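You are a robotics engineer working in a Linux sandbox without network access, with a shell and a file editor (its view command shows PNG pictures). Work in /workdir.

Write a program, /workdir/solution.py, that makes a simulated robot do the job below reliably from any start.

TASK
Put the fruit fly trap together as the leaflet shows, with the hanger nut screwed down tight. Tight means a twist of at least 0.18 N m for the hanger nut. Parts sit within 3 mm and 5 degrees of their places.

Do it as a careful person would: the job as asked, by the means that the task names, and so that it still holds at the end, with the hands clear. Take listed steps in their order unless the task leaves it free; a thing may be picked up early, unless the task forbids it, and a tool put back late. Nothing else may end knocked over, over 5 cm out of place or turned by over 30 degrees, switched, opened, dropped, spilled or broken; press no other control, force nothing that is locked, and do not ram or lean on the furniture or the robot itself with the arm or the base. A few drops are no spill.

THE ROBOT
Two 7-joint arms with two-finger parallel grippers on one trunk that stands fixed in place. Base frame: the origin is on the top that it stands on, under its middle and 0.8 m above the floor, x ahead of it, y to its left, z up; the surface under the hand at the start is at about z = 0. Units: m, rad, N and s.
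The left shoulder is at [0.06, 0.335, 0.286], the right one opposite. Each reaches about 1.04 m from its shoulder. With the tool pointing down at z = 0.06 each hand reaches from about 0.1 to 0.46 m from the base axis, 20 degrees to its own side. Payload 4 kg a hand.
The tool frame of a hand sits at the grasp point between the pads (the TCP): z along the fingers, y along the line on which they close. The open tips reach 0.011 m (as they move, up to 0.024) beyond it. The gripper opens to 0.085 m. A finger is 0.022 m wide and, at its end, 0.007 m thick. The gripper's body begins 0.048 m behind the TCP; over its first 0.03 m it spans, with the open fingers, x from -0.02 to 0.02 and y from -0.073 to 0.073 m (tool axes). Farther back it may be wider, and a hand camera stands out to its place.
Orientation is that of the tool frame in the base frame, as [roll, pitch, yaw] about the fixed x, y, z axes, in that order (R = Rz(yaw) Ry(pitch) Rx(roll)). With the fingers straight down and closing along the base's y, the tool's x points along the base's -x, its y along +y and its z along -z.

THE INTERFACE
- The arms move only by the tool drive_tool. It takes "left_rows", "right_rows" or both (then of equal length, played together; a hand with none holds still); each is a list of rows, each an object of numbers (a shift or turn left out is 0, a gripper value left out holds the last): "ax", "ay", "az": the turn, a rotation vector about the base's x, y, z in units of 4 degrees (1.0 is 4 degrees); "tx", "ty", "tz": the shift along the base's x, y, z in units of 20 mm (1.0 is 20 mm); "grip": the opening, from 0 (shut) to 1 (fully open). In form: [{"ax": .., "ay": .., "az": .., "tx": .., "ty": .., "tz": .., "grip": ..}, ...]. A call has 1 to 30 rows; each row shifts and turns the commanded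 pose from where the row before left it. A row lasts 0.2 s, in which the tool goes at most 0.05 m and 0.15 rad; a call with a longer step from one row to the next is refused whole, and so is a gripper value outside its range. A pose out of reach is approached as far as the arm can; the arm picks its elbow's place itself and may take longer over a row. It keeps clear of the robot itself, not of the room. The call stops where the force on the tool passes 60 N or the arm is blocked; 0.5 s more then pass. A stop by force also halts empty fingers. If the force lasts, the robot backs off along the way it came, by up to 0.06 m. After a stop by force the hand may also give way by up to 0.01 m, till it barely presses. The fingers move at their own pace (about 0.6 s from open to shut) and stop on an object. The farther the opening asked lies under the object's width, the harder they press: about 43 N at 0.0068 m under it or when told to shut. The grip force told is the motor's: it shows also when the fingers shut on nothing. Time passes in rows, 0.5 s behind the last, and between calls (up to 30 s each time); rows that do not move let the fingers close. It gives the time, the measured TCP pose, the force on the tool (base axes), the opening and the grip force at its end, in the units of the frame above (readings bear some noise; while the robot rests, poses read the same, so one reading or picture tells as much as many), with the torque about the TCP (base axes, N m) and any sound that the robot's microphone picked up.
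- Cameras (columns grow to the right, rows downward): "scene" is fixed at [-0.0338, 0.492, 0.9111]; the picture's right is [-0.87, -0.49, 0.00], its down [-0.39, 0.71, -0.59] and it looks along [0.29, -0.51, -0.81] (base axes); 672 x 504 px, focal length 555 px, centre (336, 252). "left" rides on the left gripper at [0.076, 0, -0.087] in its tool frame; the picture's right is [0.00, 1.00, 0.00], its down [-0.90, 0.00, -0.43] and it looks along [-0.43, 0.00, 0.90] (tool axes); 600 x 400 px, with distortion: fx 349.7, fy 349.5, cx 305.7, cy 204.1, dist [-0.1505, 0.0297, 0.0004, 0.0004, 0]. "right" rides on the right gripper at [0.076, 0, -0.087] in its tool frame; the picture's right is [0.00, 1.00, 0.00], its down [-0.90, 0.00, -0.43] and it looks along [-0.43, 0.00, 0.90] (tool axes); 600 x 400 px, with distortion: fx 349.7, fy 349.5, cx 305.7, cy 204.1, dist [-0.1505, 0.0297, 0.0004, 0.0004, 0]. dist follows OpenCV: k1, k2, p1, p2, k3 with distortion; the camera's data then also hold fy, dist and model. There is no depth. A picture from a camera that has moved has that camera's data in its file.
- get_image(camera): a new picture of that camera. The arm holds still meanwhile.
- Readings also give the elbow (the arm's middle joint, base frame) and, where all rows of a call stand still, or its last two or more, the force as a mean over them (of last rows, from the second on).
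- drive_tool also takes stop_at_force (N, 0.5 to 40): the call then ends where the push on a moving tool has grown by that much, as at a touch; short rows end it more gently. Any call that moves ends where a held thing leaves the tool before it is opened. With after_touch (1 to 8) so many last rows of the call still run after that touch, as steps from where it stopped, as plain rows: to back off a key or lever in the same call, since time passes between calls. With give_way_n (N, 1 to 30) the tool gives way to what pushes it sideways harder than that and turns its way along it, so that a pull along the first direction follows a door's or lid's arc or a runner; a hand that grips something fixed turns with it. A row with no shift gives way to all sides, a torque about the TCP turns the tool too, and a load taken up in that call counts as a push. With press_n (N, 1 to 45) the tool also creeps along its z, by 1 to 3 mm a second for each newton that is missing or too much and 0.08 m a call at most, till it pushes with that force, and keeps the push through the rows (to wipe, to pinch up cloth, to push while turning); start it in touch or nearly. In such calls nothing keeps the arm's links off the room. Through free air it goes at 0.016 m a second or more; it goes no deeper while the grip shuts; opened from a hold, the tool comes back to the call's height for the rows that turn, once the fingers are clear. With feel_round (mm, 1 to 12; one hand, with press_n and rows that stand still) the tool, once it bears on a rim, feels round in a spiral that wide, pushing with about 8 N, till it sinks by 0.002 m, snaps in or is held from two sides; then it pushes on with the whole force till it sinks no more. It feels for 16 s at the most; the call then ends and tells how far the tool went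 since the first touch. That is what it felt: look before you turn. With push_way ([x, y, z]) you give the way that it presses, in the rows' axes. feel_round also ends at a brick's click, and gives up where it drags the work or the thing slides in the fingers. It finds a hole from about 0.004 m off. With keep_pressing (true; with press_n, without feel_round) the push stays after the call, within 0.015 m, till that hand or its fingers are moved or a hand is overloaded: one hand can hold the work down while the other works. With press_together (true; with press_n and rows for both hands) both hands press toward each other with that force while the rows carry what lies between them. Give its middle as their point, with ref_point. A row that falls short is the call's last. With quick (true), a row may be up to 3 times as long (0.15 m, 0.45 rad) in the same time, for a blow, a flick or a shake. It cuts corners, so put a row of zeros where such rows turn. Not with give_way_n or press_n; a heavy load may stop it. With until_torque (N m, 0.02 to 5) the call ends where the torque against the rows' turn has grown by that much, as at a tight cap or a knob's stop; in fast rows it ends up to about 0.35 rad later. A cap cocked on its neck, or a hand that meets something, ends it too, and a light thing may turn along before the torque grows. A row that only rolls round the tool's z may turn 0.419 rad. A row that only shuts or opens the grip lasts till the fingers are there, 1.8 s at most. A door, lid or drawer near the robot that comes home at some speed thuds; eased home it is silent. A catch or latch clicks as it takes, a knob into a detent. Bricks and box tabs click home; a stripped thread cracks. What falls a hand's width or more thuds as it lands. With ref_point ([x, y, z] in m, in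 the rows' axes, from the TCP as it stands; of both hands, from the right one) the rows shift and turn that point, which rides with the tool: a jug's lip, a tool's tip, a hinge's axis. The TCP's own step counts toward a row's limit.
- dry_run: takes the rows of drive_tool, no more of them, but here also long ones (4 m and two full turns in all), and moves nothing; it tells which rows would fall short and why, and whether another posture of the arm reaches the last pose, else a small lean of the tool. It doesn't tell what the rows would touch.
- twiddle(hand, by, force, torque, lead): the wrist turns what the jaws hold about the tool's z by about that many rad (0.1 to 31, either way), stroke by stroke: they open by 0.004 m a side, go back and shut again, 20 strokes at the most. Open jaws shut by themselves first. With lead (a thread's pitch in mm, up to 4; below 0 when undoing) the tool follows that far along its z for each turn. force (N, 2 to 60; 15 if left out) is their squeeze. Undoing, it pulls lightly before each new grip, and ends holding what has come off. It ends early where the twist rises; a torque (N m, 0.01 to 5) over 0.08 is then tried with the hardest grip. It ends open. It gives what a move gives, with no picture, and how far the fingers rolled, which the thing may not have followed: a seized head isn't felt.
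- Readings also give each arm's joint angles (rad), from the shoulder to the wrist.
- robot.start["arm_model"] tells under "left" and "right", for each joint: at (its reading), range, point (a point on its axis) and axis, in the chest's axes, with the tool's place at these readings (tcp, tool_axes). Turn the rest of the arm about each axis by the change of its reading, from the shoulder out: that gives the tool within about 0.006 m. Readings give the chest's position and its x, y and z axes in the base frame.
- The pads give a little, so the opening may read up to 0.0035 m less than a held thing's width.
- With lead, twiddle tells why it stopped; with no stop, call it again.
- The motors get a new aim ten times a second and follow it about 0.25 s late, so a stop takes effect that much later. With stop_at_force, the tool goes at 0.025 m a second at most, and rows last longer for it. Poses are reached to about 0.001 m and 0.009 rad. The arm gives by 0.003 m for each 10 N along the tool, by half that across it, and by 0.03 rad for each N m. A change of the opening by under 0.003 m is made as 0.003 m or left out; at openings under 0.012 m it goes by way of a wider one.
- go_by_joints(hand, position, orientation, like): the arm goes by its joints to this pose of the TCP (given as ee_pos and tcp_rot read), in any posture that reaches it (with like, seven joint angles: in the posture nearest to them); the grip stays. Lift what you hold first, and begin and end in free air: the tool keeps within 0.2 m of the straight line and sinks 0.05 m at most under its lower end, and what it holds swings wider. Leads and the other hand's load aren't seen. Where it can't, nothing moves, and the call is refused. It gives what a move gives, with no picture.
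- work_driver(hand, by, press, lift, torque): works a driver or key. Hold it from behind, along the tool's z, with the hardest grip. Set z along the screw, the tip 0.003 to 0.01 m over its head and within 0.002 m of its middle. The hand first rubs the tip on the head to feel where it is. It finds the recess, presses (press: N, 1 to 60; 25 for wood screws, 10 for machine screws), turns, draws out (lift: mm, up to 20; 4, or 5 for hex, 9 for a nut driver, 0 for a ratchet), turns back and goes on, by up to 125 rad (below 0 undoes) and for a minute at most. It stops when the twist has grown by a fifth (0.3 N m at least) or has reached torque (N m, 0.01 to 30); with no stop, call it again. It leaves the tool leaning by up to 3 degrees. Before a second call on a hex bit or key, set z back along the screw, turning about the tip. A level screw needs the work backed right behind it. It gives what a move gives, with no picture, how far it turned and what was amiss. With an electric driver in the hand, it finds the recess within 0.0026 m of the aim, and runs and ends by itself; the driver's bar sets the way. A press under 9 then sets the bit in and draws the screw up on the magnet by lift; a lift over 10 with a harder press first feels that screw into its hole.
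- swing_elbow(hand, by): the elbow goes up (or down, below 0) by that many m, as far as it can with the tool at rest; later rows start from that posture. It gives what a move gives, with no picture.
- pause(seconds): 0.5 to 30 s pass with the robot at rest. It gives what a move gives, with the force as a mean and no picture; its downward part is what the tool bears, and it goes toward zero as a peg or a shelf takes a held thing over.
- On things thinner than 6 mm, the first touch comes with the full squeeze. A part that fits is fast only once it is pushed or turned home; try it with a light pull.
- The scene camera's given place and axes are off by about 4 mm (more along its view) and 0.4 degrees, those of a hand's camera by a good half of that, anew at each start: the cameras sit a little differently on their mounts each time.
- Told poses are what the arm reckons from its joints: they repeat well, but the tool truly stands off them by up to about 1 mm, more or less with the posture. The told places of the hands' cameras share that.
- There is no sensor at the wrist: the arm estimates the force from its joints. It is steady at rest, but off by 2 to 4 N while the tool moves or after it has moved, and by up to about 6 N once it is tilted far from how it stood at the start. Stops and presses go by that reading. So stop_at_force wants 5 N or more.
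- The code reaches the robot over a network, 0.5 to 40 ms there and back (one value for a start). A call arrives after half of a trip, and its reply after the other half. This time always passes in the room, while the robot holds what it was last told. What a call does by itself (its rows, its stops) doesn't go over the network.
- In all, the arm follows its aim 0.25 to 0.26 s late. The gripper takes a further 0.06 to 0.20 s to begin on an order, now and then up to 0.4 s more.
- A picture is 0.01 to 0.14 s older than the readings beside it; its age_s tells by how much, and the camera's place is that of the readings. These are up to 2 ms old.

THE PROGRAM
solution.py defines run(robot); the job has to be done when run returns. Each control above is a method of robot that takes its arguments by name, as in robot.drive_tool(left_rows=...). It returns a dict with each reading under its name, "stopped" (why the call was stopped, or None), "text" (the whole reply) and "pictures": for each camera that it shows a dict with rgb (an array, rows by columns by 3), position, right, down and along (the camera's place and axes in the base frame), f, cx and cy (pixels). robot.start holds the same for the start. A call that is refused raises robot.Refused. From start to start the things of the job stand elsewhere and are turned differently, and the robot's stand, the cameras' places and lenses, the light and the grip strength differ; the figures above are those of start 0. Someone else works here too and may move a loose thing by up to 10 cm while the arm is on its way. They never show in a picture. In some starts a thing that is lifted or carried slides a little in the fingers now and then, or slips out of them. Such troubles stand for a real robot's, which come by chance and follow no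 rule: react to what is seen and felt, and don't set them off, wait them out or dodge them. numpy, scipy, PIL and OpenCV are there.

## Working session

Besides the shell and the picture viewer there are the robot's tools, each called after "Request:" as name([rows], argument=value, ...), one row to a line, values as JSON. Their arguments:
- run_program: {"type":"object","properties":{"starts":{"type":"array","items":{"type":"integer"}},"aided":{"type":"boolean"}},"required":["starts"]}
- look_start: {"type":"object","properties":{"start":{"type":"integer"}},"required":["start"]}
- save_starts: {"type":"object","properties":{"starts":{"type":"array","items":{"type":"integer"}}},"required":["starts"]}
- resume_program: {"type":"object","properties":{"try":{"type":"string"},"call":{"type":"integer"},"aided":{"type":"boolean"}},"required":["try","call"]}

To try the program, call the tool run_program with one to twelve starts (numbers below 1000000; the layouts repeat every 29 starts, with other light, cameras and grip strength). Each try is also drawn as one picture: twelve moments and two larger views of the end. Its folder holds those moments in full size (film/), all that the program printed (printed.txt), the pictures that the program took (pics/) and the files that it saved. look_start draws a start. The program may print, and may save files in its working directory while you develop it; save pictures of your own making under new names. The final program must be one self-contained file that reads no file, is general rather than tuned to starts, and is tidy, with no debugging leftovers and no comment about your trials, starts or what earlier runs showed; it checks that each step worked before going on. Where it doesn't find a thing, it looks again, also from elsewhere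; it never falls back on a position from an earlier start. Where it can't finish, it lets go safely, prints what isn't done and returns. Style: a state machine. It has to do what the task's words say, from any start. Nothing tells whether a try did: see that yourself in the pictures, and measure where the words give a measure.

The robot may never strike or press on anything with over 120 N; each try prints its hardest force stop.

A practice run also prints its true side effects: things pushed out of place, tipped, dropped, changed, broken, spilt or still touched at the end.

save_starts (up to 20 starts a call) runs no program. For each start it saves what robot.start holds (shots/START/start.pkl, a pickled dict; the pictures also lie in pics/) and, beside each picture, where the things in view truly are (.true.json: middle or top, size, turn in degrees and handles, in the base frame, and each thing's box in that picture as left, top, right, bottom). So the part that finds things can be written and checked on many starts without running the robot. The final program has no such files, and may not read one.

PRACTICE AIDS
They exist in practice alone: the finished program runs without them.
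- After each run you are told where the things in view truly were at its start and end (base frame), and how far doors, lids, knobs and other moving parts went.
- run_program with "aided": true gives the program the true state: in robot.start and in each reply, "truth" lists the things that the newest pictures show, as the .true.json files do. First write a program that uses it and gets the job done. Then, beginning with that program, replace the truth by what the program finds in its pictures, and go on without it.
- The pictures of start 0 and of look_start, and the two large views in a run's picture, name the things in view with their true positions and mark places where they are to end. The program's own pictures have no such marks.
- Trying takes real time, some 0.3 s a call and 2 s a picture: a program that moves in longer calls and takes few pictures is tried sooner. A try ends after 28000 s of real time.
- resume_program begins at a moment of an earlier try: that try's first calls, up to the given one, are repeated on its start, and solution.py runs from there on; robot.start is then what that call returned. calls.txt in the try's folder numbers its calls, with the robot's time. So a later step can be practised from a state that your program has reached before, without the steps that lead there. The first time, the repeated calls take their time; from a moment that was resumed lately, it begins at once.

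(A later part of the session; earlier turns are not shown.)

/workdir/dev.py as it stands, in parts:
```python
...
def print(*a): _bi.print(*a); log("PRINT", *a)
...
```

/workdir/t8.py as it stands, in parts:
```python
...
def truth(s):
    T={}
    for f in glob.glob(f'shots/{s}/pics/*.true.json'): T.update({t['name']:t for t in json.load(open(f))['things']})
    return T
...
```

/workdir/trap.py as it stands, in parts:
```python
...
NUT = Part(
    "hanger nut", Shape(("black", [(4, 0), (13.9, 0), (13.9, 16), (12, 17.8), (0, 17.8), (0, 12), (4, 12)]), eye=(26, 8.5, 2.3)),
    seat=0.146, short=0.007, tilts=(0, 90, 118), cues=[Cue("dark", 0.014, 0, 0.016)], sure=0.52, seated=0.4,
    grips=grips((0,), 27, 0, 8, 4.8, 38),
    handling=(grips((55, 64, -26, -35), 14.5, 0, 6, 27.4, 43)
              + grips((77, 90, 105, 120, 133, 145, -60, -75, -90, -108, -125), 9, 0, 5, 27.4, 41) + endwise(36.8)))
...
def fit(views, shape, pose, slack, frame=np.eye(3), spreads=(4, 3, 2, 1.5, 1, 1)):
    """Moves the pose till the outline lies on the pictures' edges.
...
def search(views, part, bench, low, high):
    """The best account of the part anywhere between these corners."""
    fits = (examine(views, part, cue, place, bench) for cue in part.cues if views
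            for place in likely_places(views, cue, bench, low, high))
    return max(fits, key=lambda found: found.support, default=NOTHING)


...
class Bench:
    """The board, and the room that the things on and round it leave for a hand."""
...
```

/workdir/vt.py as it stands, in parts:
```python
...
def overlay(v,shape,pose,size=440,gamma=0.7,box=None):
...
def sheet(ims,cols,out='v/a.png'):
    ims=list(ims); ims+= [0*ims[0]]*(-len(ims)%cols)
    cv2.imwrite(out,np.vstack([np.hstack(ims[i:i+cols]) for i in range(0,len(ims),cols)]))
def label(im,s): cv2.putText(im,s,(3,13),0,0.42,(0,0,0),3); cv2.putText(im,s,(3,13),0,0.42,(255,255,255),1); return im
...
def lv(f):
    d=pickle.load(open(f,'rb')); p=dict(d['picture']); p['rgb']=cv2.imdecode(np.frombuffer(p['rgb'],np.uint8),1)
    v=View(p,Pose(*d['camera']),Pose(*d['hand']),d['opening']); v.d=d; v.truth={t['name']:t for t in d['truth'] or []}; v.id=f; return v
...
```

```bash
cd /workdir && cat src/f_bench.py src/g_plan.py dev.py
```

```text
# ---------------------------------------------------------------- the work place

# Upright keep-out cylinders as (x, y, radius, bottom, top): the robot's own posts in the base frame,
# and what stands round the board (grow bag, plant, scoop, sack), from the board's middle.
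POSTS = np.array([(0.06, 0.335, 0.056, 0, 0.4), (0.06, -0.335, 0.056, 0, 0.4), (0, 0, 0.07, 0, 1.0)])
ROUND_BOARD = np.array([(-0.156, 0.581, 0.162, 0, 0.02), (-0.156, 0.581, 0.167, 0.03, 0.1), (-0.156, 0.581, 0.172, 0.1, 0.25),
                        (0.265, 0.566, 0.18, 0, 0.55),
                        (-0.012, -0.442, 0.042, 0, 0.043), (0.012, -0.455, 0.042, 0, 0.043), (0.04, -0.47, 0.042, 0, 0.043),
                        (0.085, -0.494, 0.025, 0, 0.043), (0.125, -0.515, 0.028, 0, 0.043),
                        (0.22, -0.28, 0.09, 0, 0.15), (0.37, -0.23, 0.2, 0, 0.22), (0.45, -0.25, 0.17, 0, 0.48)])


def hand_balls(opening):
    """Balls (x, y, z, radius) that fill the gripper, its camera and the wrist."""
    half, tip = opening / 2, fingertip(opening)
    pairs = [(x, half + 0.0035, tip - 0.0035, 0.0035) for x in (-0.0075, 0.0075)]
    pairs += [(x, half + 0.005, tip - 0.02, 0.006) for x in (-0.006, 0.006)]
    pairs += [(0, half + 0.013, tip - 0.042, 0.015), (0, half / 2 + 0.036, -0.05, 0.02), (0, 0.025, -0.075, 0.025),
              (0.081, 0.008, -0.097, 0.024), (0.055, 0.025, -0.155, 0.025)]
    singles = [(0, 0, -0.115, 0.04), (0.05, 0, -0.115, 0.02)] + [(0, 0, z, 0.056) for z in (-0.16, -0.21, -0.26, -0.31)]
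    return np.array(pairs + [(x, -y, z, r) for x, y, z, r in pairs] + singles)


def columns_round(shape, pose):
    """Upright cylinders that enclose a posed shape."""
    points = pose.place(shape.bulk)
    found = []
    for top in np.unique(np.ceil(points[:, 2] / 0.004)) * 0.004:
        layer = points[points[:, 2] > top - 0.004, :2]
        middle = (layer.min(0) + layer.max(0)) / 2
        found.append((*middle, max(np.linalg.norm(layer - middle, axis=1).max(), 0.004), 0, top))
    return np.array(found)


class Bench:
    """The board, and the room that the things on and round it leave for a hand."""

    def __init__(self):
        self.board = np.array([0.26, 0.08])
        self.things, self.decoys = {}, []

    def trap(self):
        return self.things[BASE.name][1]

    def on_rod(self, pose):
        return np.linalg.norm((pose.at(0.02) - self.trap().p)[:2]) < 0.015

    def others(self, part):
        return [thing for name, thing in self.things.items() if name != part.name]

    def extent(self):
        """The corners of the area in which parts are looked for."""
        return np.array([0.02, self.board[1] - 0.52]), self.board + (BOARD_HALF[0] + 0.03, 0.52)

    def lookouts(self, side):
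        """Spots to look at that cover one side of that area: two on the board, and two before it."""
        return self.board + np.array([(-0.03, 0.14), (-0.03, 0.33), (-0.14, 0.27), (-0.14, 0.05)]) * (1, side)

    def fixtures(self):
        return np.vstack([POSTS, ROUND_BOARD + np.r_[self.board, 0, 0, 0]])

    def back(self, places):
        """The x at which the leaflet, the pouch or the sack begins behind each of these places."""
        return self.board[0] + BOARD_HALF[0] + np.clip(self.board[1] - 0.125 - places[..., 1], 0, 0.03)

    def may_hold(self, places, radius=0.0):
        """Which of these places have room beside the fixtures and before the leaflet, and are not known to deceive."""
        feet = self.fixtures()[self.fixtures()[:, 3] == 0, :3]
        barred = np.vstack([feet + (0, 0, radius), *self.decoys])
        clear = (np.linalg.norm(places[:, None, :2] - barred[:, :2], axis=-1) > barred[:, 2]).all(1)
        return clear & (places[:, 0] < self.back(places) + 0.005)

    def may_bear(self, shape, pose):
        """Whether a shape could be in this pose: not in a fixture, and not sunk into the board or the bench."""
        points = pose.place(shape.bulk)
        return (self.may_hold(pose.at(shape.height / 2)[None], 0.6 * shape.radius)[0]
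                and points[:, 2].min() > self.level(points).min() - 0.007)

    def level(self, xy):
        """The height of what bears a thing here."""
        return np.where((np.abs(xy[..., :2] - self.board) < BOARD_HALF).all(-1), BOARD_TOP, 0.0)

    def columns(self, without):
        loose = [columns_round(*thing) for name, thing in self.things.items() if name not in without]
        return np.vstack([self.fixtures(), *loose])

    def room(self, centres, radii, without=()):
        """The least gap between each set of balls and the things, the board and bench aside."""
        columns = self.columns(without)
        aside = np.linalg.norm(centres[..., None, :2] - columns[:, :2], axis=-1) - columns[:, 2]
        beyond = np.maximum(centres[..., None, 2] - columns[:, 4], columns[:, 3] - centres[..., None, 2])
        gaps = np.hypot(np.maximum(aside, 0), np.maximum(beyond, 0)).min(-1)
        leaflet = self.back(centres) + np.maximum(0.7 * centres[..., 2] - 0.016, 0.008)
        return (np.minimum(gaps, 0.82 * (leaflet - centres[..., 0])) - radii).min(-1)

    def headroom(self, centres, radii):
        """The least gap between each set of balls and the board or the bench."""
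        aside = np.linalg.norm(np.maximum(np.abs(centres[..., :2] - self.board) - BOARD_HALF, 0), axis=-1)
        over_board = np.hypot(aside, np.maximum(centres[..., 2] - BOARD_TOP, 0))
        return (np.minimum(over_board, centres[..., 2]) - radii).min(-1)

    def cost(self, arm, hands, openings, without=(), ways=()):
        """How awkward each pose of the hand is; inf where it or the poses on its way up do not fit or cannot be reached."""
        balls = np.unique(np.vstack([hand_balls(opening) for opening in openings]), axis=0)
        room = np.min([self.room(poses.place(balls[:, :3]), balls[:, 3], without) for poses in (hands, *ways)], 0)
        fits = (room > 0.002) & (self.headroom(hands.place(balls[:, :3]), balls[:, 3]) > 0.001)
        cost = np.where(fits, 60 * np.maximum(0.025 - room, 0), np.inf)
        if fits.any():
            low, joints = hands.pick(fits), None
            rise = arm.high((hands, *ways)[-1].pick(fits)).p - low.p
            shares = {0.0: 0.5, 0.4: 0.3, 1.0: 0.2} if rise.max() > 0.01 else {0.0: 1.0}
            for share, weight in shares.items():
                joints, strain = arm.chain.solve(low.shifted(share * rise), joints)
                cost[fits] += weight * strain
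        return cost


# ---------------------------------------------------------------- choosing poses

# Places in the picture (in focal lengths) where the trap shows past the fingers and their load,
# and the pairs of them that lie far enough apart to tell its distance.
CLEAR_PIXELS = np.array([(-0.45, 0.0), (-0.3, -0.22), (0.0, -0.3), (0.3, -0.22), (0.45, 0.0)])
PIXEL_PAIRS = np.array([(0, 4), (0, 3), (1, 4), (1, 3), (0, 2), (2, 4)])
# How far across the pads, and how far up, a grip may be off its place where room is short.
GIVES = np.array([(0, 0), (0, 2), (5, 0), (-5, 0)]) * MM

# An arm and a pose of its hand; where a part is concerned, the grip and the part's pose in the hand.
Choice = namedtuple("Choice", "cost arm hand grip held", defaults=(None,) * 4)
NO_WAY = Choice(np.inf)


def cheapest(choices):
    return min(choices, key=lambda choice: choice.cost, default=NO_WAY)


def poised(hands):
    """From where the hand goes in along its fingers, and to where it draws back."""
    return hands.shifted(-0.055 * hands.R[..., 2])


def hovering(hands):
    """Where it waits over that."""
    return hands.shifted(0.1 * UP - 0.055 * hands.R[..., 2] * (1, 1, 0))


def grip_frames(grip, spins):
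    """The hand's poses in the part's frame, for these turns about the part's axis."""
    axes = np.array([hand_axes(spin, grip.lean) for spin in spins]) @ euler("z", grip.roll)
    point = grip.height * UP + grip.aside * axes[..., 1]
    return Pose(point - (fingertip(grip.width) - grip.depth) * axes[..., 2], axes)


class Planner:
    """Weighs arms, grips and headings by reach and clearance, and shuns those that have failed."""

    def __init__(self, arms, bench):
        self.arms, self.bench, self.failures = arms, bench, []

    def weigh(self, arm, hands, grip=None, without=(), ways=()):
        """The cost of each of these poses; staying with the same arm, on its side and turned as it is counts for it."""
        cost = self.bench.cost(arm, hands, (grip.width, grip.opening) if grip else (OPEN,), without, ways)
        cost += 0.3 * arm.parked + 2 * np.maximum(-arm.side * hands.p[:, 1] - 0.1, 0)
        cost += 0.15 * np.linalg.norm(turn_between(arm.aim.R, hands.R), axis=1)
        for failed in self.failures:
            if failed.arm is arm:
                cost += 3 * hands.near(failed.hand, 0.04, 0.5)
        return cost

    def best(self, arm, hands, grip=None, without=(), ways=(), extra=0.0):
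        cost = self.weigh(arm, hands, grip, without, ways) + extra
        return Choice(cost.min(), arm, hands.pick(cost.argmin()), grip)

    def detours(self, arm, over, end, shares):
        """Lists of stations (pose, posture) at these shares of the way to a pose and its posture."""
        chain, shares = arm.chain, np.c_[shares]
        postures = arm.joints + shares * (end - arm.joints)
        swept, straight = chain.forward(postures)[0], arm.aim.p + shares * (over.p - arm.aim.p)
        tucked = np.c_[chain.shoulder[:2] + 0.24 * unit((swept.p - chain.shoulder)[:, :2]), swept.p[:, 2]]
        central = np.c_[(straight[:, :2] + self.bench.board) / 2, straight[:, 2]]
        vias = [Pose(place + rise * UP, axes) for places in (swept.p, tucked, straight, central) for rise in (0, 0.05, 0.1)
                for place, axes in zip(places, swept.R)]
        postures, strains = chain.solve(stacked(vias), np.resize(postures, (len(vias), 7)))
        return [[(vias[i], postures[i]) for i in way] for way in np.arange(len(vias)).reshape(-1, len(shares))
                if strains[way].max() < np.inf]

    def route(self, arm, goal, over, load):
        """Stations (pose, posture) to a place over the goal, with the swings between them clear of everything."""
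        chain = arm.chain
        end = chain.solve(stacked([over]), chain.solve(stacked([goal]))[0])[0][0]
        balls = np.vstack([hand_balls(arm.opening), np.c_[load, np.zeros(len(load))]])

        def merit(stations):
            joints = np.array([arm.joints] + [posture for _, posture in stations])
            centres = chain.forward(np.linspace(joints[:-1], joints[1:], 12).reshape(-1, 7))[0].place(balls[:, :3])
            over_rod = (centres[..., 2] - balls[:, 3]).min() - BOARD_TOP - BASE.shape.height
            room = min(self.bench.room(centres, balls[:, 3]).min(), over_rod, 0.025)
            return room - 0.003 * len(stations) - 0.002 * np.abs(np.diff(joints, axis=0)).max(1).sum()

        ways = [[]] + self.detours(arm, over, end, [0.5]) + self.detours(arm, over, end, [0.33, 0.67])
        return max((stations + [(over, end)] for stations in ways), key=merit)

    def vantage(self, arm, target, height, lean, headings=HEADINGS):
        """A pose at this height from which the camera has the target before it."""
        axes = np.array([hand_axes(heading, lean) for heading in headings])
        return self.best(arm, arm.facing(target, height, axes, (0.0, -0.1)))

    def close_ups(self, arm, hover, points):
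        """Up to two poses round this one, well apart, from which the camera has all the points in view."""
        shifts = np.vstack([np.zeros(3), 0.05 * SPINS[::3, :, 0] + 0.02 * UP, 0.09 * SPINS[::3, :, 0] + 0.03 * UP])
        hands = Pose(hover.p + shifts, np.array([hover.R] * len(shifts)))
        cost = self.bench.cost(arm, hands, (OPEN,)) + 10 * np.linalg.norm(shifts, axis=1)
        cost += [10 * (1 - arm.would_see(hand, points)) for hand in map(Pose, *hands)]
        first = cost.argmin()
        second = np.where(np.linalg.norm(shifts - shifts[first], axis=1) > 0.045, cost, np.inf)
        return [hands.pick(costs.argmin()) for costs in (cost, second) if costs.min() < np.inf]

    def viewing(self, arm, axes):
        """For each of these turns of the hand, the cost and the places of the best two looks at the trap."""
        hands = [arm.facing(self.bench.trap().at(0.06), arm.TRAVEL_HEIGHT, axes, pixel) for pixel in CLEAR_PIXELS]
        costs = np.array([self.bench.cost(arm, poses, (OPEN,)) for poses in hands])[PIXEL_PAIRS].mean(1) / 2
        costs += 0.1 * np.arange(len(PIXEL_PAIRS))[:, None]
        return costs.min(0), stacked(hands).p[PIXEL_PAIRS[costs.argmin(0)], np.arange(len(axes))[:, None]]

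    def at_rod(self, arm, part, grip, held):
        """The hand's pose with the part on its seat."""
        hands = Pose(self.bench.trap().at(part.seat + part.short), SPINS) @ held.inverse()
        return self.best(arm, hands, grip, (BASE.name, part.name), extra=self.viewing(arm, hands.R)[0])._replace(held=held)

    def grasp(self, arm, part, pose, grip):
        """The best way to put this grip on the part, with the hand about level."""
        spins = np.arange(0, 360, 7.5) + math.degrees(math.atan2(pose.R[2, 1], pose.R[2, 0])) if pose.tilt() > 2 else HEADINGS
        hands = pose @ grip_frames(grip, (0, 180) if part.shape.eye and grip in part.grips else spins)
        usable = np.flatnonzero((np.abs(hands.R[:, 2, grip.level]) < 0.4) & (hands.R[:, 2, 2] < 0))
        if not len(usable):
            return NO_WAY
        index, give = (grid.ravel() for grid in np.meshgrid(usable, range(1 if grip in part.grips else len(GIVES))))
        hands, (aside, up) = hands.pick(index), GIVES[give].T
        hands = hands.shifted(aside[:, None] * hands.R[:, :, 0] + up[:, None] * UP)
        without = (part.name, BASE.name) if self.bench.on_rod(pose) and grip in part.grips else (part.name,)
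        extra = 4 * np.abs(hands.R[:, 2, grip.level]) + 1.5 * (give > 0)
        choice = self.best(arm, hands, grip, without, (poised(hands), hovering(hands)), extra)
        return choice._replace(held=choice.hand.inverse() @ pose)

    def pickup(self, part, pose, like=NO_WAY):
        """The best grasp: one that leads straight onto the rod, else one to set the part down anew.

        With `like`, only the arm and the grip of that choice are weighed.
        """
        ends = [pose] + [part.shape.reversed(pose)] * part.two_ended
        best = NO_WAY
        arms, options = ([like.arm], [like.grip]) if like.grip else (self.arms, part.grips + part.handling)
        for grip in options:
            detour = 0 if grip in part.grips else 4 if -40 < grip.lean < 70 else 8
            for arm, end in ((arm, end) for arm in arms for end in ends if detour < best.cost):
                choice = self.grasp(arm, part, end, grip)
                if choice.cost < best.cost:
                    onward = detour or self.at_rod(arm, part, grip, choice.held).cost
                    best = cheapest([best, choice._replace(cost=choice.cost + (onward if onward < np.inf else 4))])
        return best

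    def toppling(self, part, pose):
        """Where the shut fingers press on an overturned disc, so that it can be taken afterwards."""
        shape, middle, options = part.shape, pose.at(part.shape.height / 2), []
        level = self.bench.level(middle)
        for spin in SPINS[::2]:
            rim = ((pose.place(shape.ring_points) - middle) @ spin[:, 0]).max()
            place = np.r_[middle[:2], level + 0.005 + fingertip(0.0)] + (rim - 0.009) * spin[:, 0]
            hands = stacked([Pose(place, spin @ hand_axes(heading, 0)) for heading in (90, 270)])
            onward = self.pickup(part, resting(shape, spin @ euler("y", -145), middle + 0.008 * spin[:, 0], level)).cost
            options += [self.best(arm, hands, FINGERTIPS, (part.name,), extra=onward) for arm in self.arms]
        return cheapest(options)

    def free_spots(self, part):
        """Some places on the board with room for the part, well apart from each other."""
        spots = self.bench.board + shift_grid(0.3, 0.025, np.eye(2))
        spots = spots[(np.abs(spots - self.bench.board) < BOARD_HALF - part.shape.radius - 0.02).all(1)]
        centres = np.c_[spots, np.full(len(spots), BOARD_TOP)][:, None]
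        room = self.bench.room(centres, part.shape.radius, (part.name,))
        chosen = []
        for index in np.argsort(0.1 * np.abs(spots[:, 1]) - np.minimum(room, 0.07)):
            if room[index] > 0.015 and all(np.linalg.norm(spots[index] - other) > 0.07 for other in chosen):
                chosen.append(spots[index])
        return chosen[:5]

    def set_down(self, arm, part, grip, held):
        """Where and how to set the part down so that it is handier afterwards: upright, tipped to fall upright, or lying."""
        options, spots = [], self.free_spots(part)
        tips = (0, 20, -20, 35, -35) + (50, -50) * (part in DISCS)
        for change, tip in [(0, tip) for tip in tips] + [(90, 0), (-90, 0)]:
            axes = settled(hand_axes(0, grip.lean + change) @ euler("z", grip.roll) @ held.R)
            lying = axes[2, 2] < 0.5
            if not spots or axes[2, 2] < -0.5 or (lying and (tip or 90 not in part.tilts)):
                continue
            turns = SPINS @ euler("y", tip) @ axes
            hands = stacked([resting(part.shape, turned, spot, BOARD_TOP) for spot in spots for turned in turns]) @ held.inverse()
            costs = self.weigh(arm, hands, grip, (part.name,), (poised(hands), hovering(hands)))
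            costs += 3 * lying + abs(tip) / 8 + np.linalg.norm((hands.p - arm.pose.p)[:, :2], axis=1)
            for group in np.arange(len(costs)).reshape(len(spots) * (4 if lying else 1), -1):
                best = group[costs[group].argmin()]
                options += [Choice(costs[best], arm, hands.pick(best), grip)] * bool(costs[best] < np.inf)
        options.sort(key=lambda choice: choice.cost)
        return cheapest(choice._replace(cost=choice.cost + self.pickup(part, landed(part.shape, choice.hand @ held)).cost)
                        for choice in options[:6])




# ================================================================ DEV ONLY
import pickle as _pk, time as _tm, builtins as _bi, traceback as _tb, sys as _sys
_LOG = open("log.txt", "w")
_TN = {"base": "trap base", "sleeve": "trap sleeve"}
_D = dict(n=0, pic=0, t=0.0, truth={}, job=None, last=None, limit=1500, real=3600, t0=_tm.time())
def log(*a): _bi.print(f"[{_D['n']:3d} {_D['t']:5.0f}]", *a, file=_LOG, flush=True)
def print(*a): _bi.print(*a); log("PRINT", *a)
def mm(v): return np.round(np.asarray(v, float) * 1e3, 1).tolist()
class _Limit(BaseException): pass
class _Proxy:
    def __init__(s, r): s._r = r; s.start = r.start; s.Refused = r.Refused
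    def __getattr__(s, name):
        def call(**k):
            try: r = getattr(s._r, name)(**k)
            except s._r.Refused as e: _D['n'] += 1; log("REFUSED", name, str(e)[:150]); raise
            if r.get('t', 0) > _D['limit'] or _tm.time() - _D['t0'] > _D['real']: raise _Limit('dev time limit')
            _D['n'] += 1; _D['t'] = r.get('t', _D['t']); _D['last'] = r
            for t in r.get('truth') or []: _D['truth'][t['name']] = dict(t, at=_D['t'])
            h = k.get('hand') or k.get('camera') or ('left' if 'left_rows' in k else 'right')
            o = {a: b for a, b in k.items() if a in ('stop_at_force', 'press_n', 'until_torque')}
            rows = k.get(h + '_rows') or [{}]
            if name != 'get_image' and (r['stopped'] or o or 'grip' in rows[0] or 'sound' in r['text'] or name == 'go_by_joints'):
                R = Rotation.from_euler('xyz', r[h + '_tcp_rot']).as_matrix()
                snd = [l for l in r['text'].split('\n') if 'sound' in l]
                log('  ', name[:5], h[0], o or '', 'grip' * ('grip' in rows[0]), mm(r[h + '_ee_pos']), 'h%.0f' % heading_of(R), 'F', r[h + '_contact_force'], 'Tz', r[h + '_torque'][2], 'op', r[h + '_opening'], (r['stopped'] or '')[:110], *snd)
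            return r
        return call
_look = Arm.look
def _dlook(self):
    v = _look(self); j = _D['job']; _D['pic'] += 1; v.id = _D['pic']
    import zlib
    pic = dict(v.picture); pic['rgb'] = cv2.imencode('.png', pic['rgb'])[1].tobytes()
    _pk.dump(dict(picture=pic, camera=tuple(v.camera), hand=tuple(v.hand), opening=v.opening, arm=self.name, state=_D.get('state'), part=j.part.name, call=_D['n'],
                  held=j.hold and tuple(j.hold.held), board=j.bench.board, things={k: tuple(p) for k, (s, p) in j.bench.things.items()}, done=[p.name for p in ORDER if p not in j.todo],
                  truth=_D['last'].get('truth')), open('v%03d.pkl' % v.id, 'wb'))
    return v
Arm.look = _dlook
def _err(name, pose, shape):
    t = _D['truth'].get(_TN.get(name, name))
    if not t or pose is None or t['at'] < _D['t'] - 60: return ''
    return 'ERR %s tilt %.0f/%s' % (mm(pose.at(shape.height / 2) - t['centre']), pose.tilt(), t.get('tilt'))
_search = search
def search(views, part, *a):
    r = _search(views, part, *a)
    if r.pose is not None and r.support > 0.2: log('  search', [v.id for v in views], part.name, 'sup %.2f' % r.support, mm(r.pose.at(part.shape.height / 2)), 't%.0f' % r.pose.tilt(), _err(part.name, r.pose, part.shape))
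    return r
_fit = fit
def fit(views, shape, pose, *a, **k):
    r = _fit(views, shape, pose, *a, **k); who = _sys._getframe(1); name = who.f_code.co_name
    if name == '<genexpr>': name = who.f_back.f_code.co_name
    if name == '<listcomp>': name = who.f_back.f_code.co_name
    if name not in ('measure', 'examine') and not (name == 'on_the_rod' and r.support < 0.4):
        p = next((p for p in (BASE,) + ORDER if p.shape is shape), BASE)
        log('  fit', name, [v.id for v in views], p.name, 'sup %.2f' % r.support, mm(r.pose.p), 'd', mm(r.pose.p - pose.p), 't%.1f' % r.pose.tilt(), _err(p.name, r.pose, p.shape), '' if r.mount is None else 'mount %s %s' % (mm(r.mount.p), mm(Rotation.from_matrix(r.mount.R).as_rotvec())))
    return r
_route = Planner.route
def _droute(self, arm, goal, over, load):
    st = _route(self, arm, goal, over, load); balls = np.vstack([hand_balls(arm.opening), np.c_[load, np.zeros(len(load))]]); J = np.array([arm.joints] + [p for _, p in st])
    c = arm.chain.forward(np.linspace(J[:-1], J[1:], 12).reshape(-1, 7))[0].place(balls[:, :3]); r = self.bench.room(c, balls[:, 3]).min()
    if r < 0.003: log('TIGHT route', arm.name, 'room %.0f' % (r * 1e3), mm(arm.aim.p), [mm(p.p) for p, _ in st])
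    return st
Planner.route = _droute
def _wrap(name):
    f = getattr(Job, name)
    def g(self):
        _D['state'] = name; c = self.choice
        log('STATE', name, self.part.name if self.todo else '', c.arm.name, c.grip.lean if c.grip else '', 'cost %.1f' % c.cost, 'cpu %.0f real %.0f' % (_tm.process_time(), _tm.time() - _D['t0']), 'board', mm(self.bench.board) if name == 'approach' else '')
        try: return f(self)
        except (Trouble, self.robot.Refused): raise
        except Exception: log('BUG', _tb.format_exc()); raise
    setattr(Job, name, g)
for _s in State:
    if _s is not State.DONE: _wrap(_s.name.lower())
def run(robot):
    job = _D['job'] = Job(_Proxy(robot))
    log('clock', _tm.strftime('%H:%M:%S'))
    for t in robot.start.get('truth') or []: _D['truth'][t['name']] = dict(t, at=0.0)
    try:
        _setup(job)
        job.run()
    except _Limit: log('LIMIT'); _bi.print('DEV LIMIT')
    except Exception: log(_tb.format_exc()); raise
def _setup(job): pass
```

```bash
cd /workdir && cat t13.py vt.py t39.py t38.py; grep -v in_the_hand runs/032_start22/log.txt | sed -n '/shield: in place/,$p' | cut -c1-200 | grep -v "go_by" | head -90
```

```text
from vt import *
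import sys
ims=[]
for a in sys.argv[1:]:
    r,i=a.split(':'); v=lv(f'runs/{r}/v{int(i):03d}.pkl'); ims.append(label(raw(v),f'{r} {i} {v.d["state"]} {v.d["part"]}'))
sheet(ims,2)
import pickle,cv2,numpy as np,json,glob
from trap import *
CAM=Pose(np.array([0.076,0,-0.087]),np.column_stack([[0,1,0],[-0.9026,0,-0.4305],[-0.4305,0,0.9026]]))
def mkview(p,opening=0.085,err=np.zeros(6)):
    cam=Pose(np.array(p['position']),np.column_stack([p[k] for k in ('right','down','along')]))
    return View(p,cam@Pose(err[:3],turn(err[3:])),cam@CAM.inverse(),opening)
def pv(f,opening=0.085,err=np.zeros(6)):
    r=pickle.load(open(f,'rb')); p=list(r['pictures'].values())[0]; v=mkview(p,opening,err); v.truth={t['name']:t for t in r.get('truth',[])}; v.cam=list(r['pictures'])[0]; return v
def overlay(v,shape,pose,size=440,gamma=0.7,box=None):
    pts,n,t=v.edges_of(shape,pose); px=v.project(pose.place(pts))
    allp=v.project(pose.place(np.vstack([shape.ring_points,[[0,0,shape.height]]]))) if box is None else box
    lo,hi=allp.min(0),allp.max(0); c=(lo+hi)/2; h=(hi-lo).max()/2+8; s=size/2/h
    M=np.array([[s,0,size/2-s*c[0]],[0,s,size/2-s*c[1]]])
    im=cv2.warpAffine((255*(v.picture['rgb'][:,:,::-1]/255.)**gamma).astype(np.uint8),M,(size,size),flags=cv2.INTER_CUBIC)
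    for p,nn,tt in zip(px,n,t):
        q=M@np.r_[p,1]; cv2.circle(im,(int(q[0]*8),int(q[1]*8)),8,(0,255,255) if tt.any() else (255,255,0),-1,cv2.LINE_AA,3)
    return im
def sheet(ims,cols,out='v/a.png'):
    ims=list(ims); ims+= [0*ims[0]]*(-len(ims)%cols)
    cv2.imwrite(out,np.vstack([np.hstack(ims[i:i+cols]) for i in range(0,len(ims),cols)]))
def label(im,s): cv2.putText(im,s,(3,13),0,0.42,(0,0,0),3); cv2.putText(im,s,(3,13),0,0.42,(255,255,255),1); return im
PT={'trap base':BASE,'strainer disc':STRAINER,'lure holder':HOLDER,'lure ring':RING,'trap sleeve':SLEEVE,'entry plate':PLATE,'rain shield':SHIELD,'hanger nut':NUT}
SH={k:p.shape for k,p in PT.items()}
def lv(f):
    d=pickle.load(open(f,'rb')); p=dict(d['picture']); p['rgb']=cv2.imdecode(np.frombuffer(p['rgb'],np.uint8),1)
    v=View(p,Pose(*d['camera']),Pose(*d['hand']),d['opening']); v.d=d; v.truth={t['name']:t for t in d['truth'] or []}; v.id=f; return v
def raw(v,scale=1,gamma=0.8):
    im=(255*(v.picture['rgb'][:,:,::-1]/255.)**gamma).astype(np.uint8); return cv2.resize(im,None,fx=scale,fy=scale,interpolation=cv2.INTER_AREA) if scale!=1 else im
"""overlay the search result: run:part:ids ..."""
from vt import *
import sys
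BY={p.name:p for p in (BASE,)+ORDER}; SHORT={p.name.split()[-1]:p for p in ORDER}; TN={'sleeve':'trap sleeve'}; b=Bench(); ims=[]
for a in sys.argv[1:]:
    r,p,ids=a.split(':'); part=SHORT[p]; V=[lv(f'runs/{r}/v{int(i):03d}.pkl') for i in ids.split(',')]; d=V[-1].d; b.board=d['board']
    t=[v.truth[TN.get(part.name,part.name)] for v in V if TN.get(part.name,part.name) in v.truth]; c=np.array(t[-1]['centre'])
    known=Shape(*BASE.shape.sections,*[x for n in d['done'] for x in BY[n].shape.raised(BY[n].seat)])
    W=[v.without([(known if k=='base' else BY[k].shape,Pose(*q)) for k,q in d['things'].items() if k!=part.name]) for v in V]
    f=search(W,part,b,c[:2]-.06,c[:2]+.06); print(a,[(x['centre'],x['tilt']) for x in t],f.pose and f.pose.at(part.shape.height/2).round(3),'%.2f'%f.support)
    for w in W: ims.append(label(overlay(w,part.shape,f.pose or Pose(c-part.shape.height/2*UP,np.eye(3)),220),'%s %.2f t%.0f'%(a[4:],f.support,f.pose.tilt() if f.pose else -1)))
sheet(ims,6)
"""regression: rerun every logged approach search on real views. usage: glob k n"""
from vt import *
import sys,re,time
BY={p.name:p for p in (BASE,)+ORDER}; TN={'sleeve':'trap sleeve'}; b=Bench()
for r in sorted(glob.glob('runs/'+sys.argv[1]))[int(sys.argv[2])::int(sys.argv[3])]:
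    o=r[5:]+':'; seen=set()
    for l in open(r+'/log.txt'):
        m=re.search(r'search \[([\d, ]+)\] (.*) sup ([\d.]+)',l)
        if not m or m.group(2)=='base': continue
        ids=tuple(map(int,m.group(1).split(','))); part=BY[m.group(2)]; d=pickle.load(open(f'{r}/v{ids[-1]:03d}.pkl','rb'))
        if d['part']!=part.name or d['state'] not in ('approach',) or part.name not in d['things'] or (len(sys.argv)>4 and part.name.split()[-1] not in sys.argv[4:]): continue
        V=[lv(f'{r}/v{i:03d}.pkl') for i in ids]; b.board=d['board']; t=[v.truth[TN.get(part.name,part.name)] for v in V if TN.get(part.name,part.name) in v.truth]
        known=Shape(*BASE.shape.sections,*[x for n in d['done'] for x in BY[n].shape.raised(BY[n].seat)])
        W=[v.without([(known if k=='base' else BY[k].shape,Pose(*q)) for k,q in d['things'].items() if k!=part.name]) for v in V]; last=d['things'][part.name][0]
        f=search(W,part,b,last[:2]-.13,last[:2]+.13)
        e=np.linalg.norm(f.pose.at(part.shape.height/2)-t[-1]['centre'])*1e3 if t and f.pose else -1
        o+=' %s %.2f/%s%s'%(part.name.split()[-1][:3],f.support,m.group(3)[1:],'' if 0<=e<2.5 else ' E%.0f%s'%(e,list(ids)))
    print(o,flush=True)
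[331   686] PRINT rain shield: in place
[331   686] STATE approach hanger nut left 37 cost 0.5 cpu 99 real 1088 board [235.4, 7.4]
[335   709]    drive l {'stop_at_force': 12}  [285.0, 352.8, 145.3] h158 F [-0.8, 1.5, 2.9] Tz 0.25 op 0.0439 
[336   710]    drive l  grip [285.0, 352.7, 145.3] h158 F [-0.7, 1.6, 2.9] Tz 0.27 op 0.0853 
[340   712]   search [72, 73] hanger nut sup 0.41 [254.4, 370.8, 33.4] t0 ERR [-4.6, 7.8, 4.4] tilt 0/90
[347   740]   search [74, 75] hanger nut sup 0.41 [332.6, 321.7, 13.8] t90 ERR [73.6, -41.3, -15.2] tilt 90/90
[347   740] PRINT hanger nut, approach: it is not where it was seen
[347   740] STATE recover hanger nut left  cost 1.4 cpu 113 real 1156 board 
[348   747] STATE locate hanger nut left  cost 1.4 cpu 113 real 1161 board 
[351   750]   search [76] hanger nut sup 0.63 [330.9, 386.5, 11.6] t112 ERR [71.9, 23.5, -17.4] tilt 112/90
[351   750] STATE approach hanger nut left  cost 0.2 cpu 116 real 1168 board [235.4, 7.4]
[358   768]   search [77, 78] hanger nut sup 0.48 [334.6, 302.6, 13.8] t90 ERR [75.6, -60.4, -15.2] tilt 90/90
[358   768] PRINT hanger nut, approach: it is not where it was seen
[358   768] STATE recover hanger nut left  cost 0.3 cpu 121 real 1195 board 
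[359   772] STATE locate hanger nut left  cost 0.3 cpu 121 real 1198 board 
[362   785]   search [79] hanger nut sup 0.45 [312.4, 264.6, 24.4] t119 ERR [53.4, -98.4, -4.6] tilt 119/90
[365   792]   search [79, 80] hanger nut sup 0.49 [329.2, 256.6, 25.6] t126 ERR [70.2, -106.4, -3.4] tilt 126/90
[368   800]   search [80, 81] hanger nut sup 0.53 [333.8, 282.7, 13.8] t90 ERR [74.8, -80.3, -15.2] tilt 90/90
[368   800] STATE approach hanger nut left  cost 0.6 cpu 134 real 1244 board [235.4, 7.4]
[374   824]   search [82, 83] hanger nut sup 0.43 [333.7, 309.4, 13.9] t90 ERR [74.7, -53.6, -15.1] tilt 90/90
[374   824] PRINT hanger nut, approach: it is not where it was seen
[374   824] STATE recover hanger nut left  cost 0.3 cpu 141 real 1278 board 
[375   830] STATE locate hanger nut left  cost 0.3 cpu 141 real 1283 board 
[378   835]   search [84] hanger nut sup 0.53 [241.2, 371.3, 28.9] t90 ERR [-17.8, 8.3, -0.1] tilt 90/90
[378   835] STATE approach hanger nut left  cost 0.4 cpu 145 real 1294 board [235.4, 7.4]
[382   861]    drive l {'stop_at_force': 12}  [283.7, 353.2, 145.0] h157 F [0.5, -1.5, 3.1] Tz 0.17 op 0.0853 
[383   861]    drive l  grip [283.8, 353.1, 145.2] h157 F [0.4, -1.4, 3.0] Tz 0.19 op 0.0853 
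[387   863]   search [85, 86] hanger nut sup 0.43 [333.3, 334.1, 13.9] t90 ERR [74.3, -28.9, -15.1] tilt 90/90
[391   883] TIGHT route left room -1 [266.8, 279.3, 265.0] [[253.6, 373.0, 265.0], [240.3, 466.7, 265.0]]
[395   890]   search [87, 88] hanger nut sup 0.36 [187.5, 451.0, 13.9] t90 ERR [-71.5, 88.0, -15.1] tilt 90/90
[395   890] PRINT hanger nut, approach: it is not where it was seen
[395   890] STATE recover hanger nut left  cost 1.8 cpu 157 real 1364 board 
[396   894] STATE locate hanger nut left  cost 1.8 cpu 157 real 1366 board 
[396   894] TIGHT route left room 2 [240.6, 466.3, 264.9] [[257.2, 410.0, 265.0]]
[399   898]   search [89] hanger nut sup 0.43 [331.4, 138.1, 13.8] t90 ERR [72.4, -224.9, -15.2] tilt 90/90
[402   906]   search [89, 90] hanger nut sup 0.40 [280.3, 462.6, 13.9] t90 ERR [21.3, 99.6, -15.1] tilt 90/90
[405   915]   search [90, 91] hanger nut sup 0.52 [194.2, 388.4, 13.8] t90 ERR [-64.8, 25.4, -15.2] tilt 90/90
[408   926]   search [91, 92] hanger nut sup 0.42 [335.3, 243.5, 13.8] t90 ERR [76.3, -119.5, -15.2] tilt 90/90
[411   937]   search [92, 93] hanger nut sup 0.42 [119.6, 57.6, 13.8] t90 ERR [-139.4, -305.4, -15.2] tilt 90/90
[418   960]   search [94] hanger nut sup 0.45 [311.4, -76.2, 28.8] t90 ERR [52.4, -439.2, -0.2] tilt 90/90
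[424   976]   search [95, 96] hanger nut sup 0.26 [223.6, -314.8, 28.8] t90 ERR [-35.4, -677.8, -0.2] tilt 90/90
[427   986]   search [96, 97] hanger nut sup 0.32 [150.6, -50.9, 28.9] t90 ERR [-108.4, -413.9, -0.1] tilt 90/90
[427   986] PRINT hanger nut, locate: the hanger nut is not to be seen
[427   986] STATE recover hanger nut right  cost 0.3 cpu 196 real 1495 board 
[429   990]    drive r  grip [140.5, -54.1, 265.3] h-15 F [0.2, -1.0, 0.7] Tz -0.05 op 0.0853 
[429   990] STATE inspect hanger nut right  cost 0.3 cpu 196 real 1498 board 
[434   996]   fit find_trap [98, 99] base sup 0.65 [237.3, 5.5, 15.1] d [-0.7, -0.2, 0.1] t0.0 ERR [0.3, 0.5, -0.4] tilt 0/0 
[434   996]   fit find_trap [98, 99] base sup 0.65 [237.3, 5.5, 15.1] d [-0.7, -0.2, 0.1] t0.0 ERR [0.3, 0.5, -0.4] tilt 0/0 
[434   996]   fit find_trap [98, 99] base sup 0.52 [237.4, 5.5, 15.2] d [-0.7, -0.2, 0.2] t0.0 ERR [0.4, 0.5, -0.3] tilt 0/0 
[434   996]   fit find_trap [98, 99] base sup 0.52 [237.4, 5.5, 15.2] d [-0.7, -0.2, 0.2] t0.0 ERR [0.4, 0.5, -0.3] tilt 0/0 
[434   996] PRINT hanger nut, inspect: it is not on the trap
[434   996] STATE recover hanger nut right  cost 0.3 cpu 198 real 1505 board 
[435   998] STATE approach hanger nut right  cost 0.3 cpu 198 real 1507 board [235.4, 7.4]
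[435   998] STATE locate hanger nut right  cost 0.3 cpu 198 real 1507 board 
[438  1001]   search [100] hanger nut sup 0.59 [258.0, 362.3, 28.8] t90 ERR [-1.0, -0.7, -0.2] tilt 90/90
[438  1001] STATE approach hanger nut right  cost 0.2 cpu 201 real 1513 board [235.4, 7.4]
[442  1018]    drive r {'stop_at_force': 12}  [251.2, 344.6, 147.3] h69 F [0.3, -0.2, 0.9] Tz -0.06 op 0.0853 
[443  1019]    drive r  grip [251.2, 344.7, 147.7] h69 F [0.3, 0.0, 0.9] Tz -0.06 op 0.0853 
[447  1021]   search [101, 102] hanger nut sup 0.44 [257.4, 363.3, 28.8] t90 ERR [-1.6, 0.3, -0.2] tilt 90/90
[447  1021] STATE grasp hanger nut right 90 cost 8.5 cpu 210 real 1543 board 
[448  1030]    drive r  grip [286.1, 308.7, 167.0] h69 F [0.2, -0.3, 0.5] Tz -0.12 op 0.0526 
[450  1033]    drive r {'stop_at_force': 6}  [250.7, 345.1, 100.0] h67 F [0.4, -1.1, 1.6] Tz -0.11 op 0.0526 
[451  1036]    drive r {'stop_at_force': 6}  [256.1, 358.7, 47.1] h67 F [-1.0, -0.9, 1.1] Tz -0.14 op 0.0526 
[452  1036]   fit grasp [103] hanger nut sup 0.19 [240.1, 370.6, 28.8] d [-0.3, 0.3, 0.0] t90.0 ERR [-1.9, 0.6, -0.2] tilt 90/90 
[452  1036] PRINT hanger nut, grasp: it is not between the fingers
[452  1036] STATE recover hanger nut right 90 cost 8.5 cpu 210 real 1554 board 
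[454  1038]    drive r  grip [256.0, 358.8, 47.5] h67 F [-0.9, -0.9, 1.3] Tz -0.14 op 0.0526 
[456  1041] STATE approach hanger nut right 90 cost 8.5 cpu 210 real 1559 board [235.4, 7.4]
[464  1072]    drive l {'stop_at_force': 12}  [282.5, 352.9, 145.1] h157 F [1.1, 0.3, 0.9] Tz 0.25 op 0.0853 
[465  1073]    drive l  grip [282.6, 352.8, 145.3] h157 F [1.2, 0.3, 0.9] Tz 0.26 op 0.0853 
[469  1075]   search [104, 105] hanger nut sup 0.45 [333.4, 301.8, 13.9] t90 ERR [74.4, -61.2, -15.1] tilt 90/90
[476  1103]   search [106, 107] hanger nut sup 0.42 [332.6, 313.3, 13.8] t90 ERR [73.6, -49.7, -15.2] tilt 90/90
[476  1103] PRINT hanger nut, approach: it is not where it was seen
[476  1103] STATE recover hanger nut left  cost 4.5 cpu 224 real 1630 board 
[477  1110] STATE locate hanger nut left  cost 4.5 cpu 224 real 1634 board 
[481  1119]   search [108] hanger nut sup 0.45 [335.0, 222.9, 13.8] t90 ERR [76.0, -140.1, -15.2] tilt 90/90
[484  1125]   search [108, 109] hanger nut sup 0.50 [334.0, 239.5, 13.9] t90 ERR [75.0, -123.5, -15.1] tilt 90/90
[487  1133]   search [109, 110] hanger nut sup 0.52 [331.4, 385.2, 11.3] t105 ERR [72.4, 22.2, -17.7] tilt 105/90
[487  1133] TIGHT route left room -25 [204.4, 174.1, 265.0] [[71.1, 247.4, 315.0], [-62.2, 320.7, 265.0]]
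[492  1154]   search [110, 111] hanger nut sup 0.40 [75.6, -53.3, 13.7] t90 ERR [-183.4, -416.3, -15.3] tilt 90/90
[492  1154] TIGHT route left room -7 [-62.2, 320.7, 265.0] [[161.5, 118.5, 365.0], [237.3, 138.3, 265.0]]
[496  1176]   search [111, 112] hanger nut sup 0.55 [193.0, 28.3, 25.6] t102 ERR [-66.0, -334.7, -3.4] tilt 102/90
[496  1176] STATE approach hanger nut left  cost 0.7 cpu 244 real 1717 board [235.4, 7.4]
[502  1192]   search [113, 114] hanger nut sup 0.48 [196.3, 37.4, 27.8] t110 ERR [-62.7, -325.6, -1.2] tilt 110/90
[502  1192] PRINT hanger nut, approach: it is not where it was seen
[502  1192] STATE recover hanger nut left  cost 0.3 cpu 248 real 1736 board 
[503  1196] STATE locate hanger nut left  cost 0.3 cpu 248 real 1740 board 
[506  1205]   search [115] hanger nut sup 0.54 [333.9, 176.8, 13.9] t90 ERR [74.9, -186.2, -15.1] tilt 90/90
[506  1205] STATE approach hanger nut left  cost 0.4 cpu 252 real 1750 board [235.4, 7.4]
[512  1222]   search [116, 117] hanger nut sup 0.41 [334.6, 151.0, 13.9] t90 ERR [75.6, -212.0, -15.1] tilt 90/90
```

```bash
cd /workdir && export OMP_NUM_THREADS=1 && python t13.py 032_start22:72 032_start22:74 032_start22:76 032_start22:100 032_start22:101 032_start22:103
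```

```text
(no output)
```

View /workdir/v/a.png

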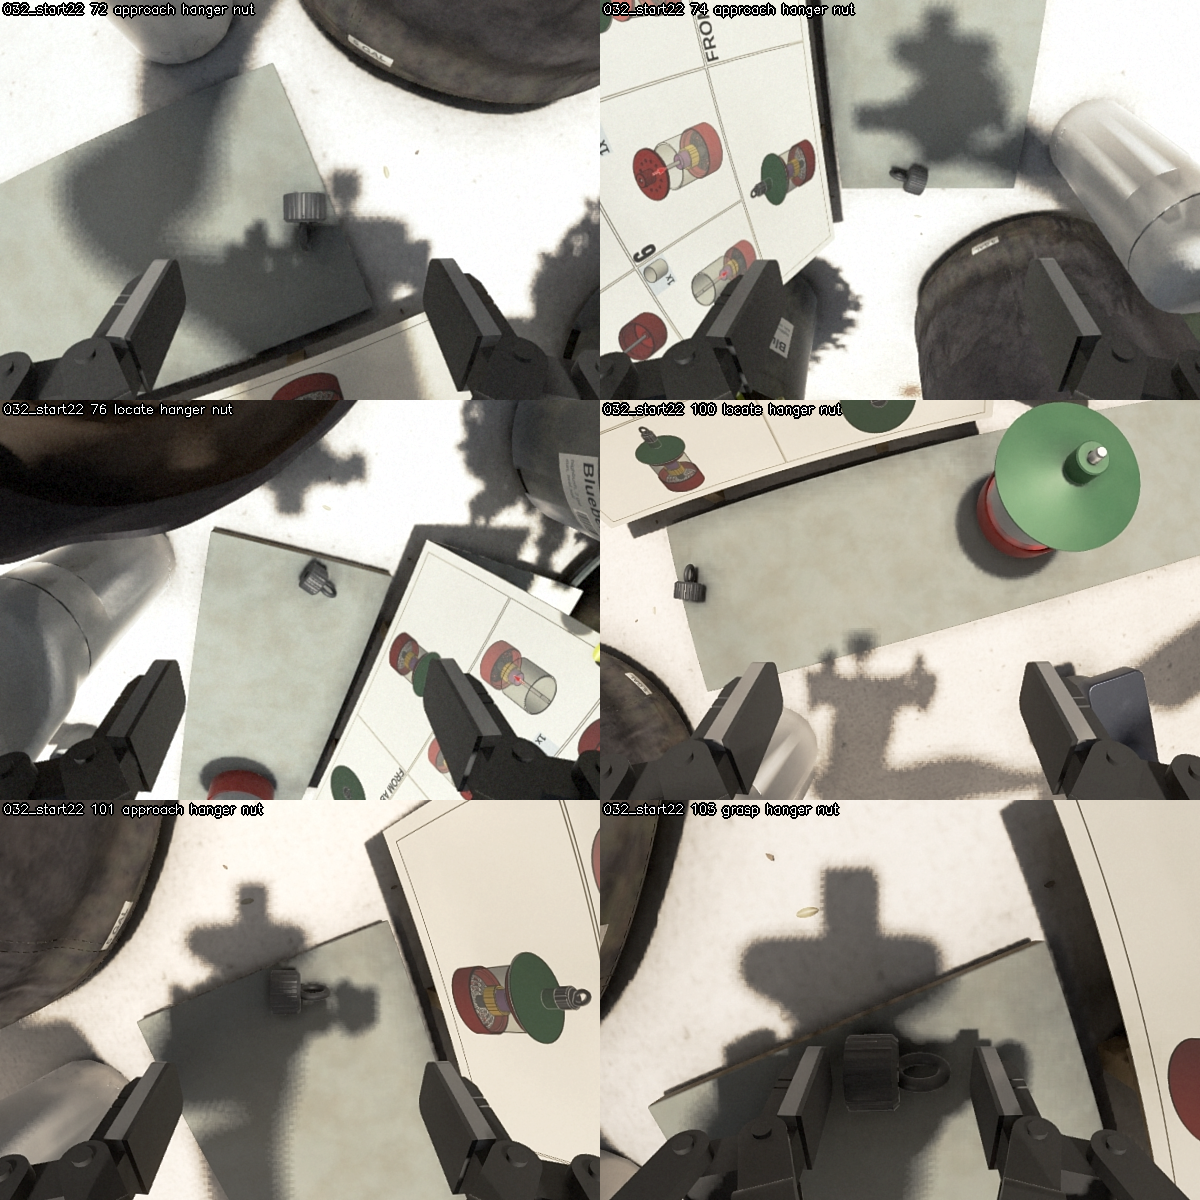

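```bash
cd /workdir && export OMP_NUM_THREADS=1 && cat > t53.py <<'E'
from vt import *
b=Bench(); ims=[]
V={i:lv(f'runs/032_start22/v{i:03d}.pkl') for i in (72,73,74,75,76,84,85,86,100,101,102,103)}
b.board=V[72].d['board']; print(V[100].truth['hanger nut'])
f=search([V[101],V[102]],NUT,b,np.array([.24,.34]),np.array([.28,.38])); print(f.support,f.pose)
for i,v in V.items():
    g=fit([v],NUT.shape,f.pose,(0.002,0.002,0.001,.3,.3,.3))
    ims.append(label(overlay(v,NUT.shape,g.pose,300),'%d %.2f'%(i,g.support)))
sheet(ims,4)
E
python t53.py
```

```text
{'name': 'hanger nut', 'centre': [0.259, 0.363, 0.029], 'size': [0.028, 0.028, 0.037], 'yaw': -111.0, 'tilt': 90, 'foot_top_z': [0.012, 0.045]}
0.44114271228715235 Pose(p=array([0.24044416, 0.37034241, 0.02874607]), R=array([[ 1.88674038e-01, -3.33965898e-01,  9.23509007e-01],
       [ 4.54225737e-01, -8.04082002e-01, -3.83576737e-01],
       [ 8.70678521e-01,  4.91852532e-01, -1.34918398e-05]]))
```

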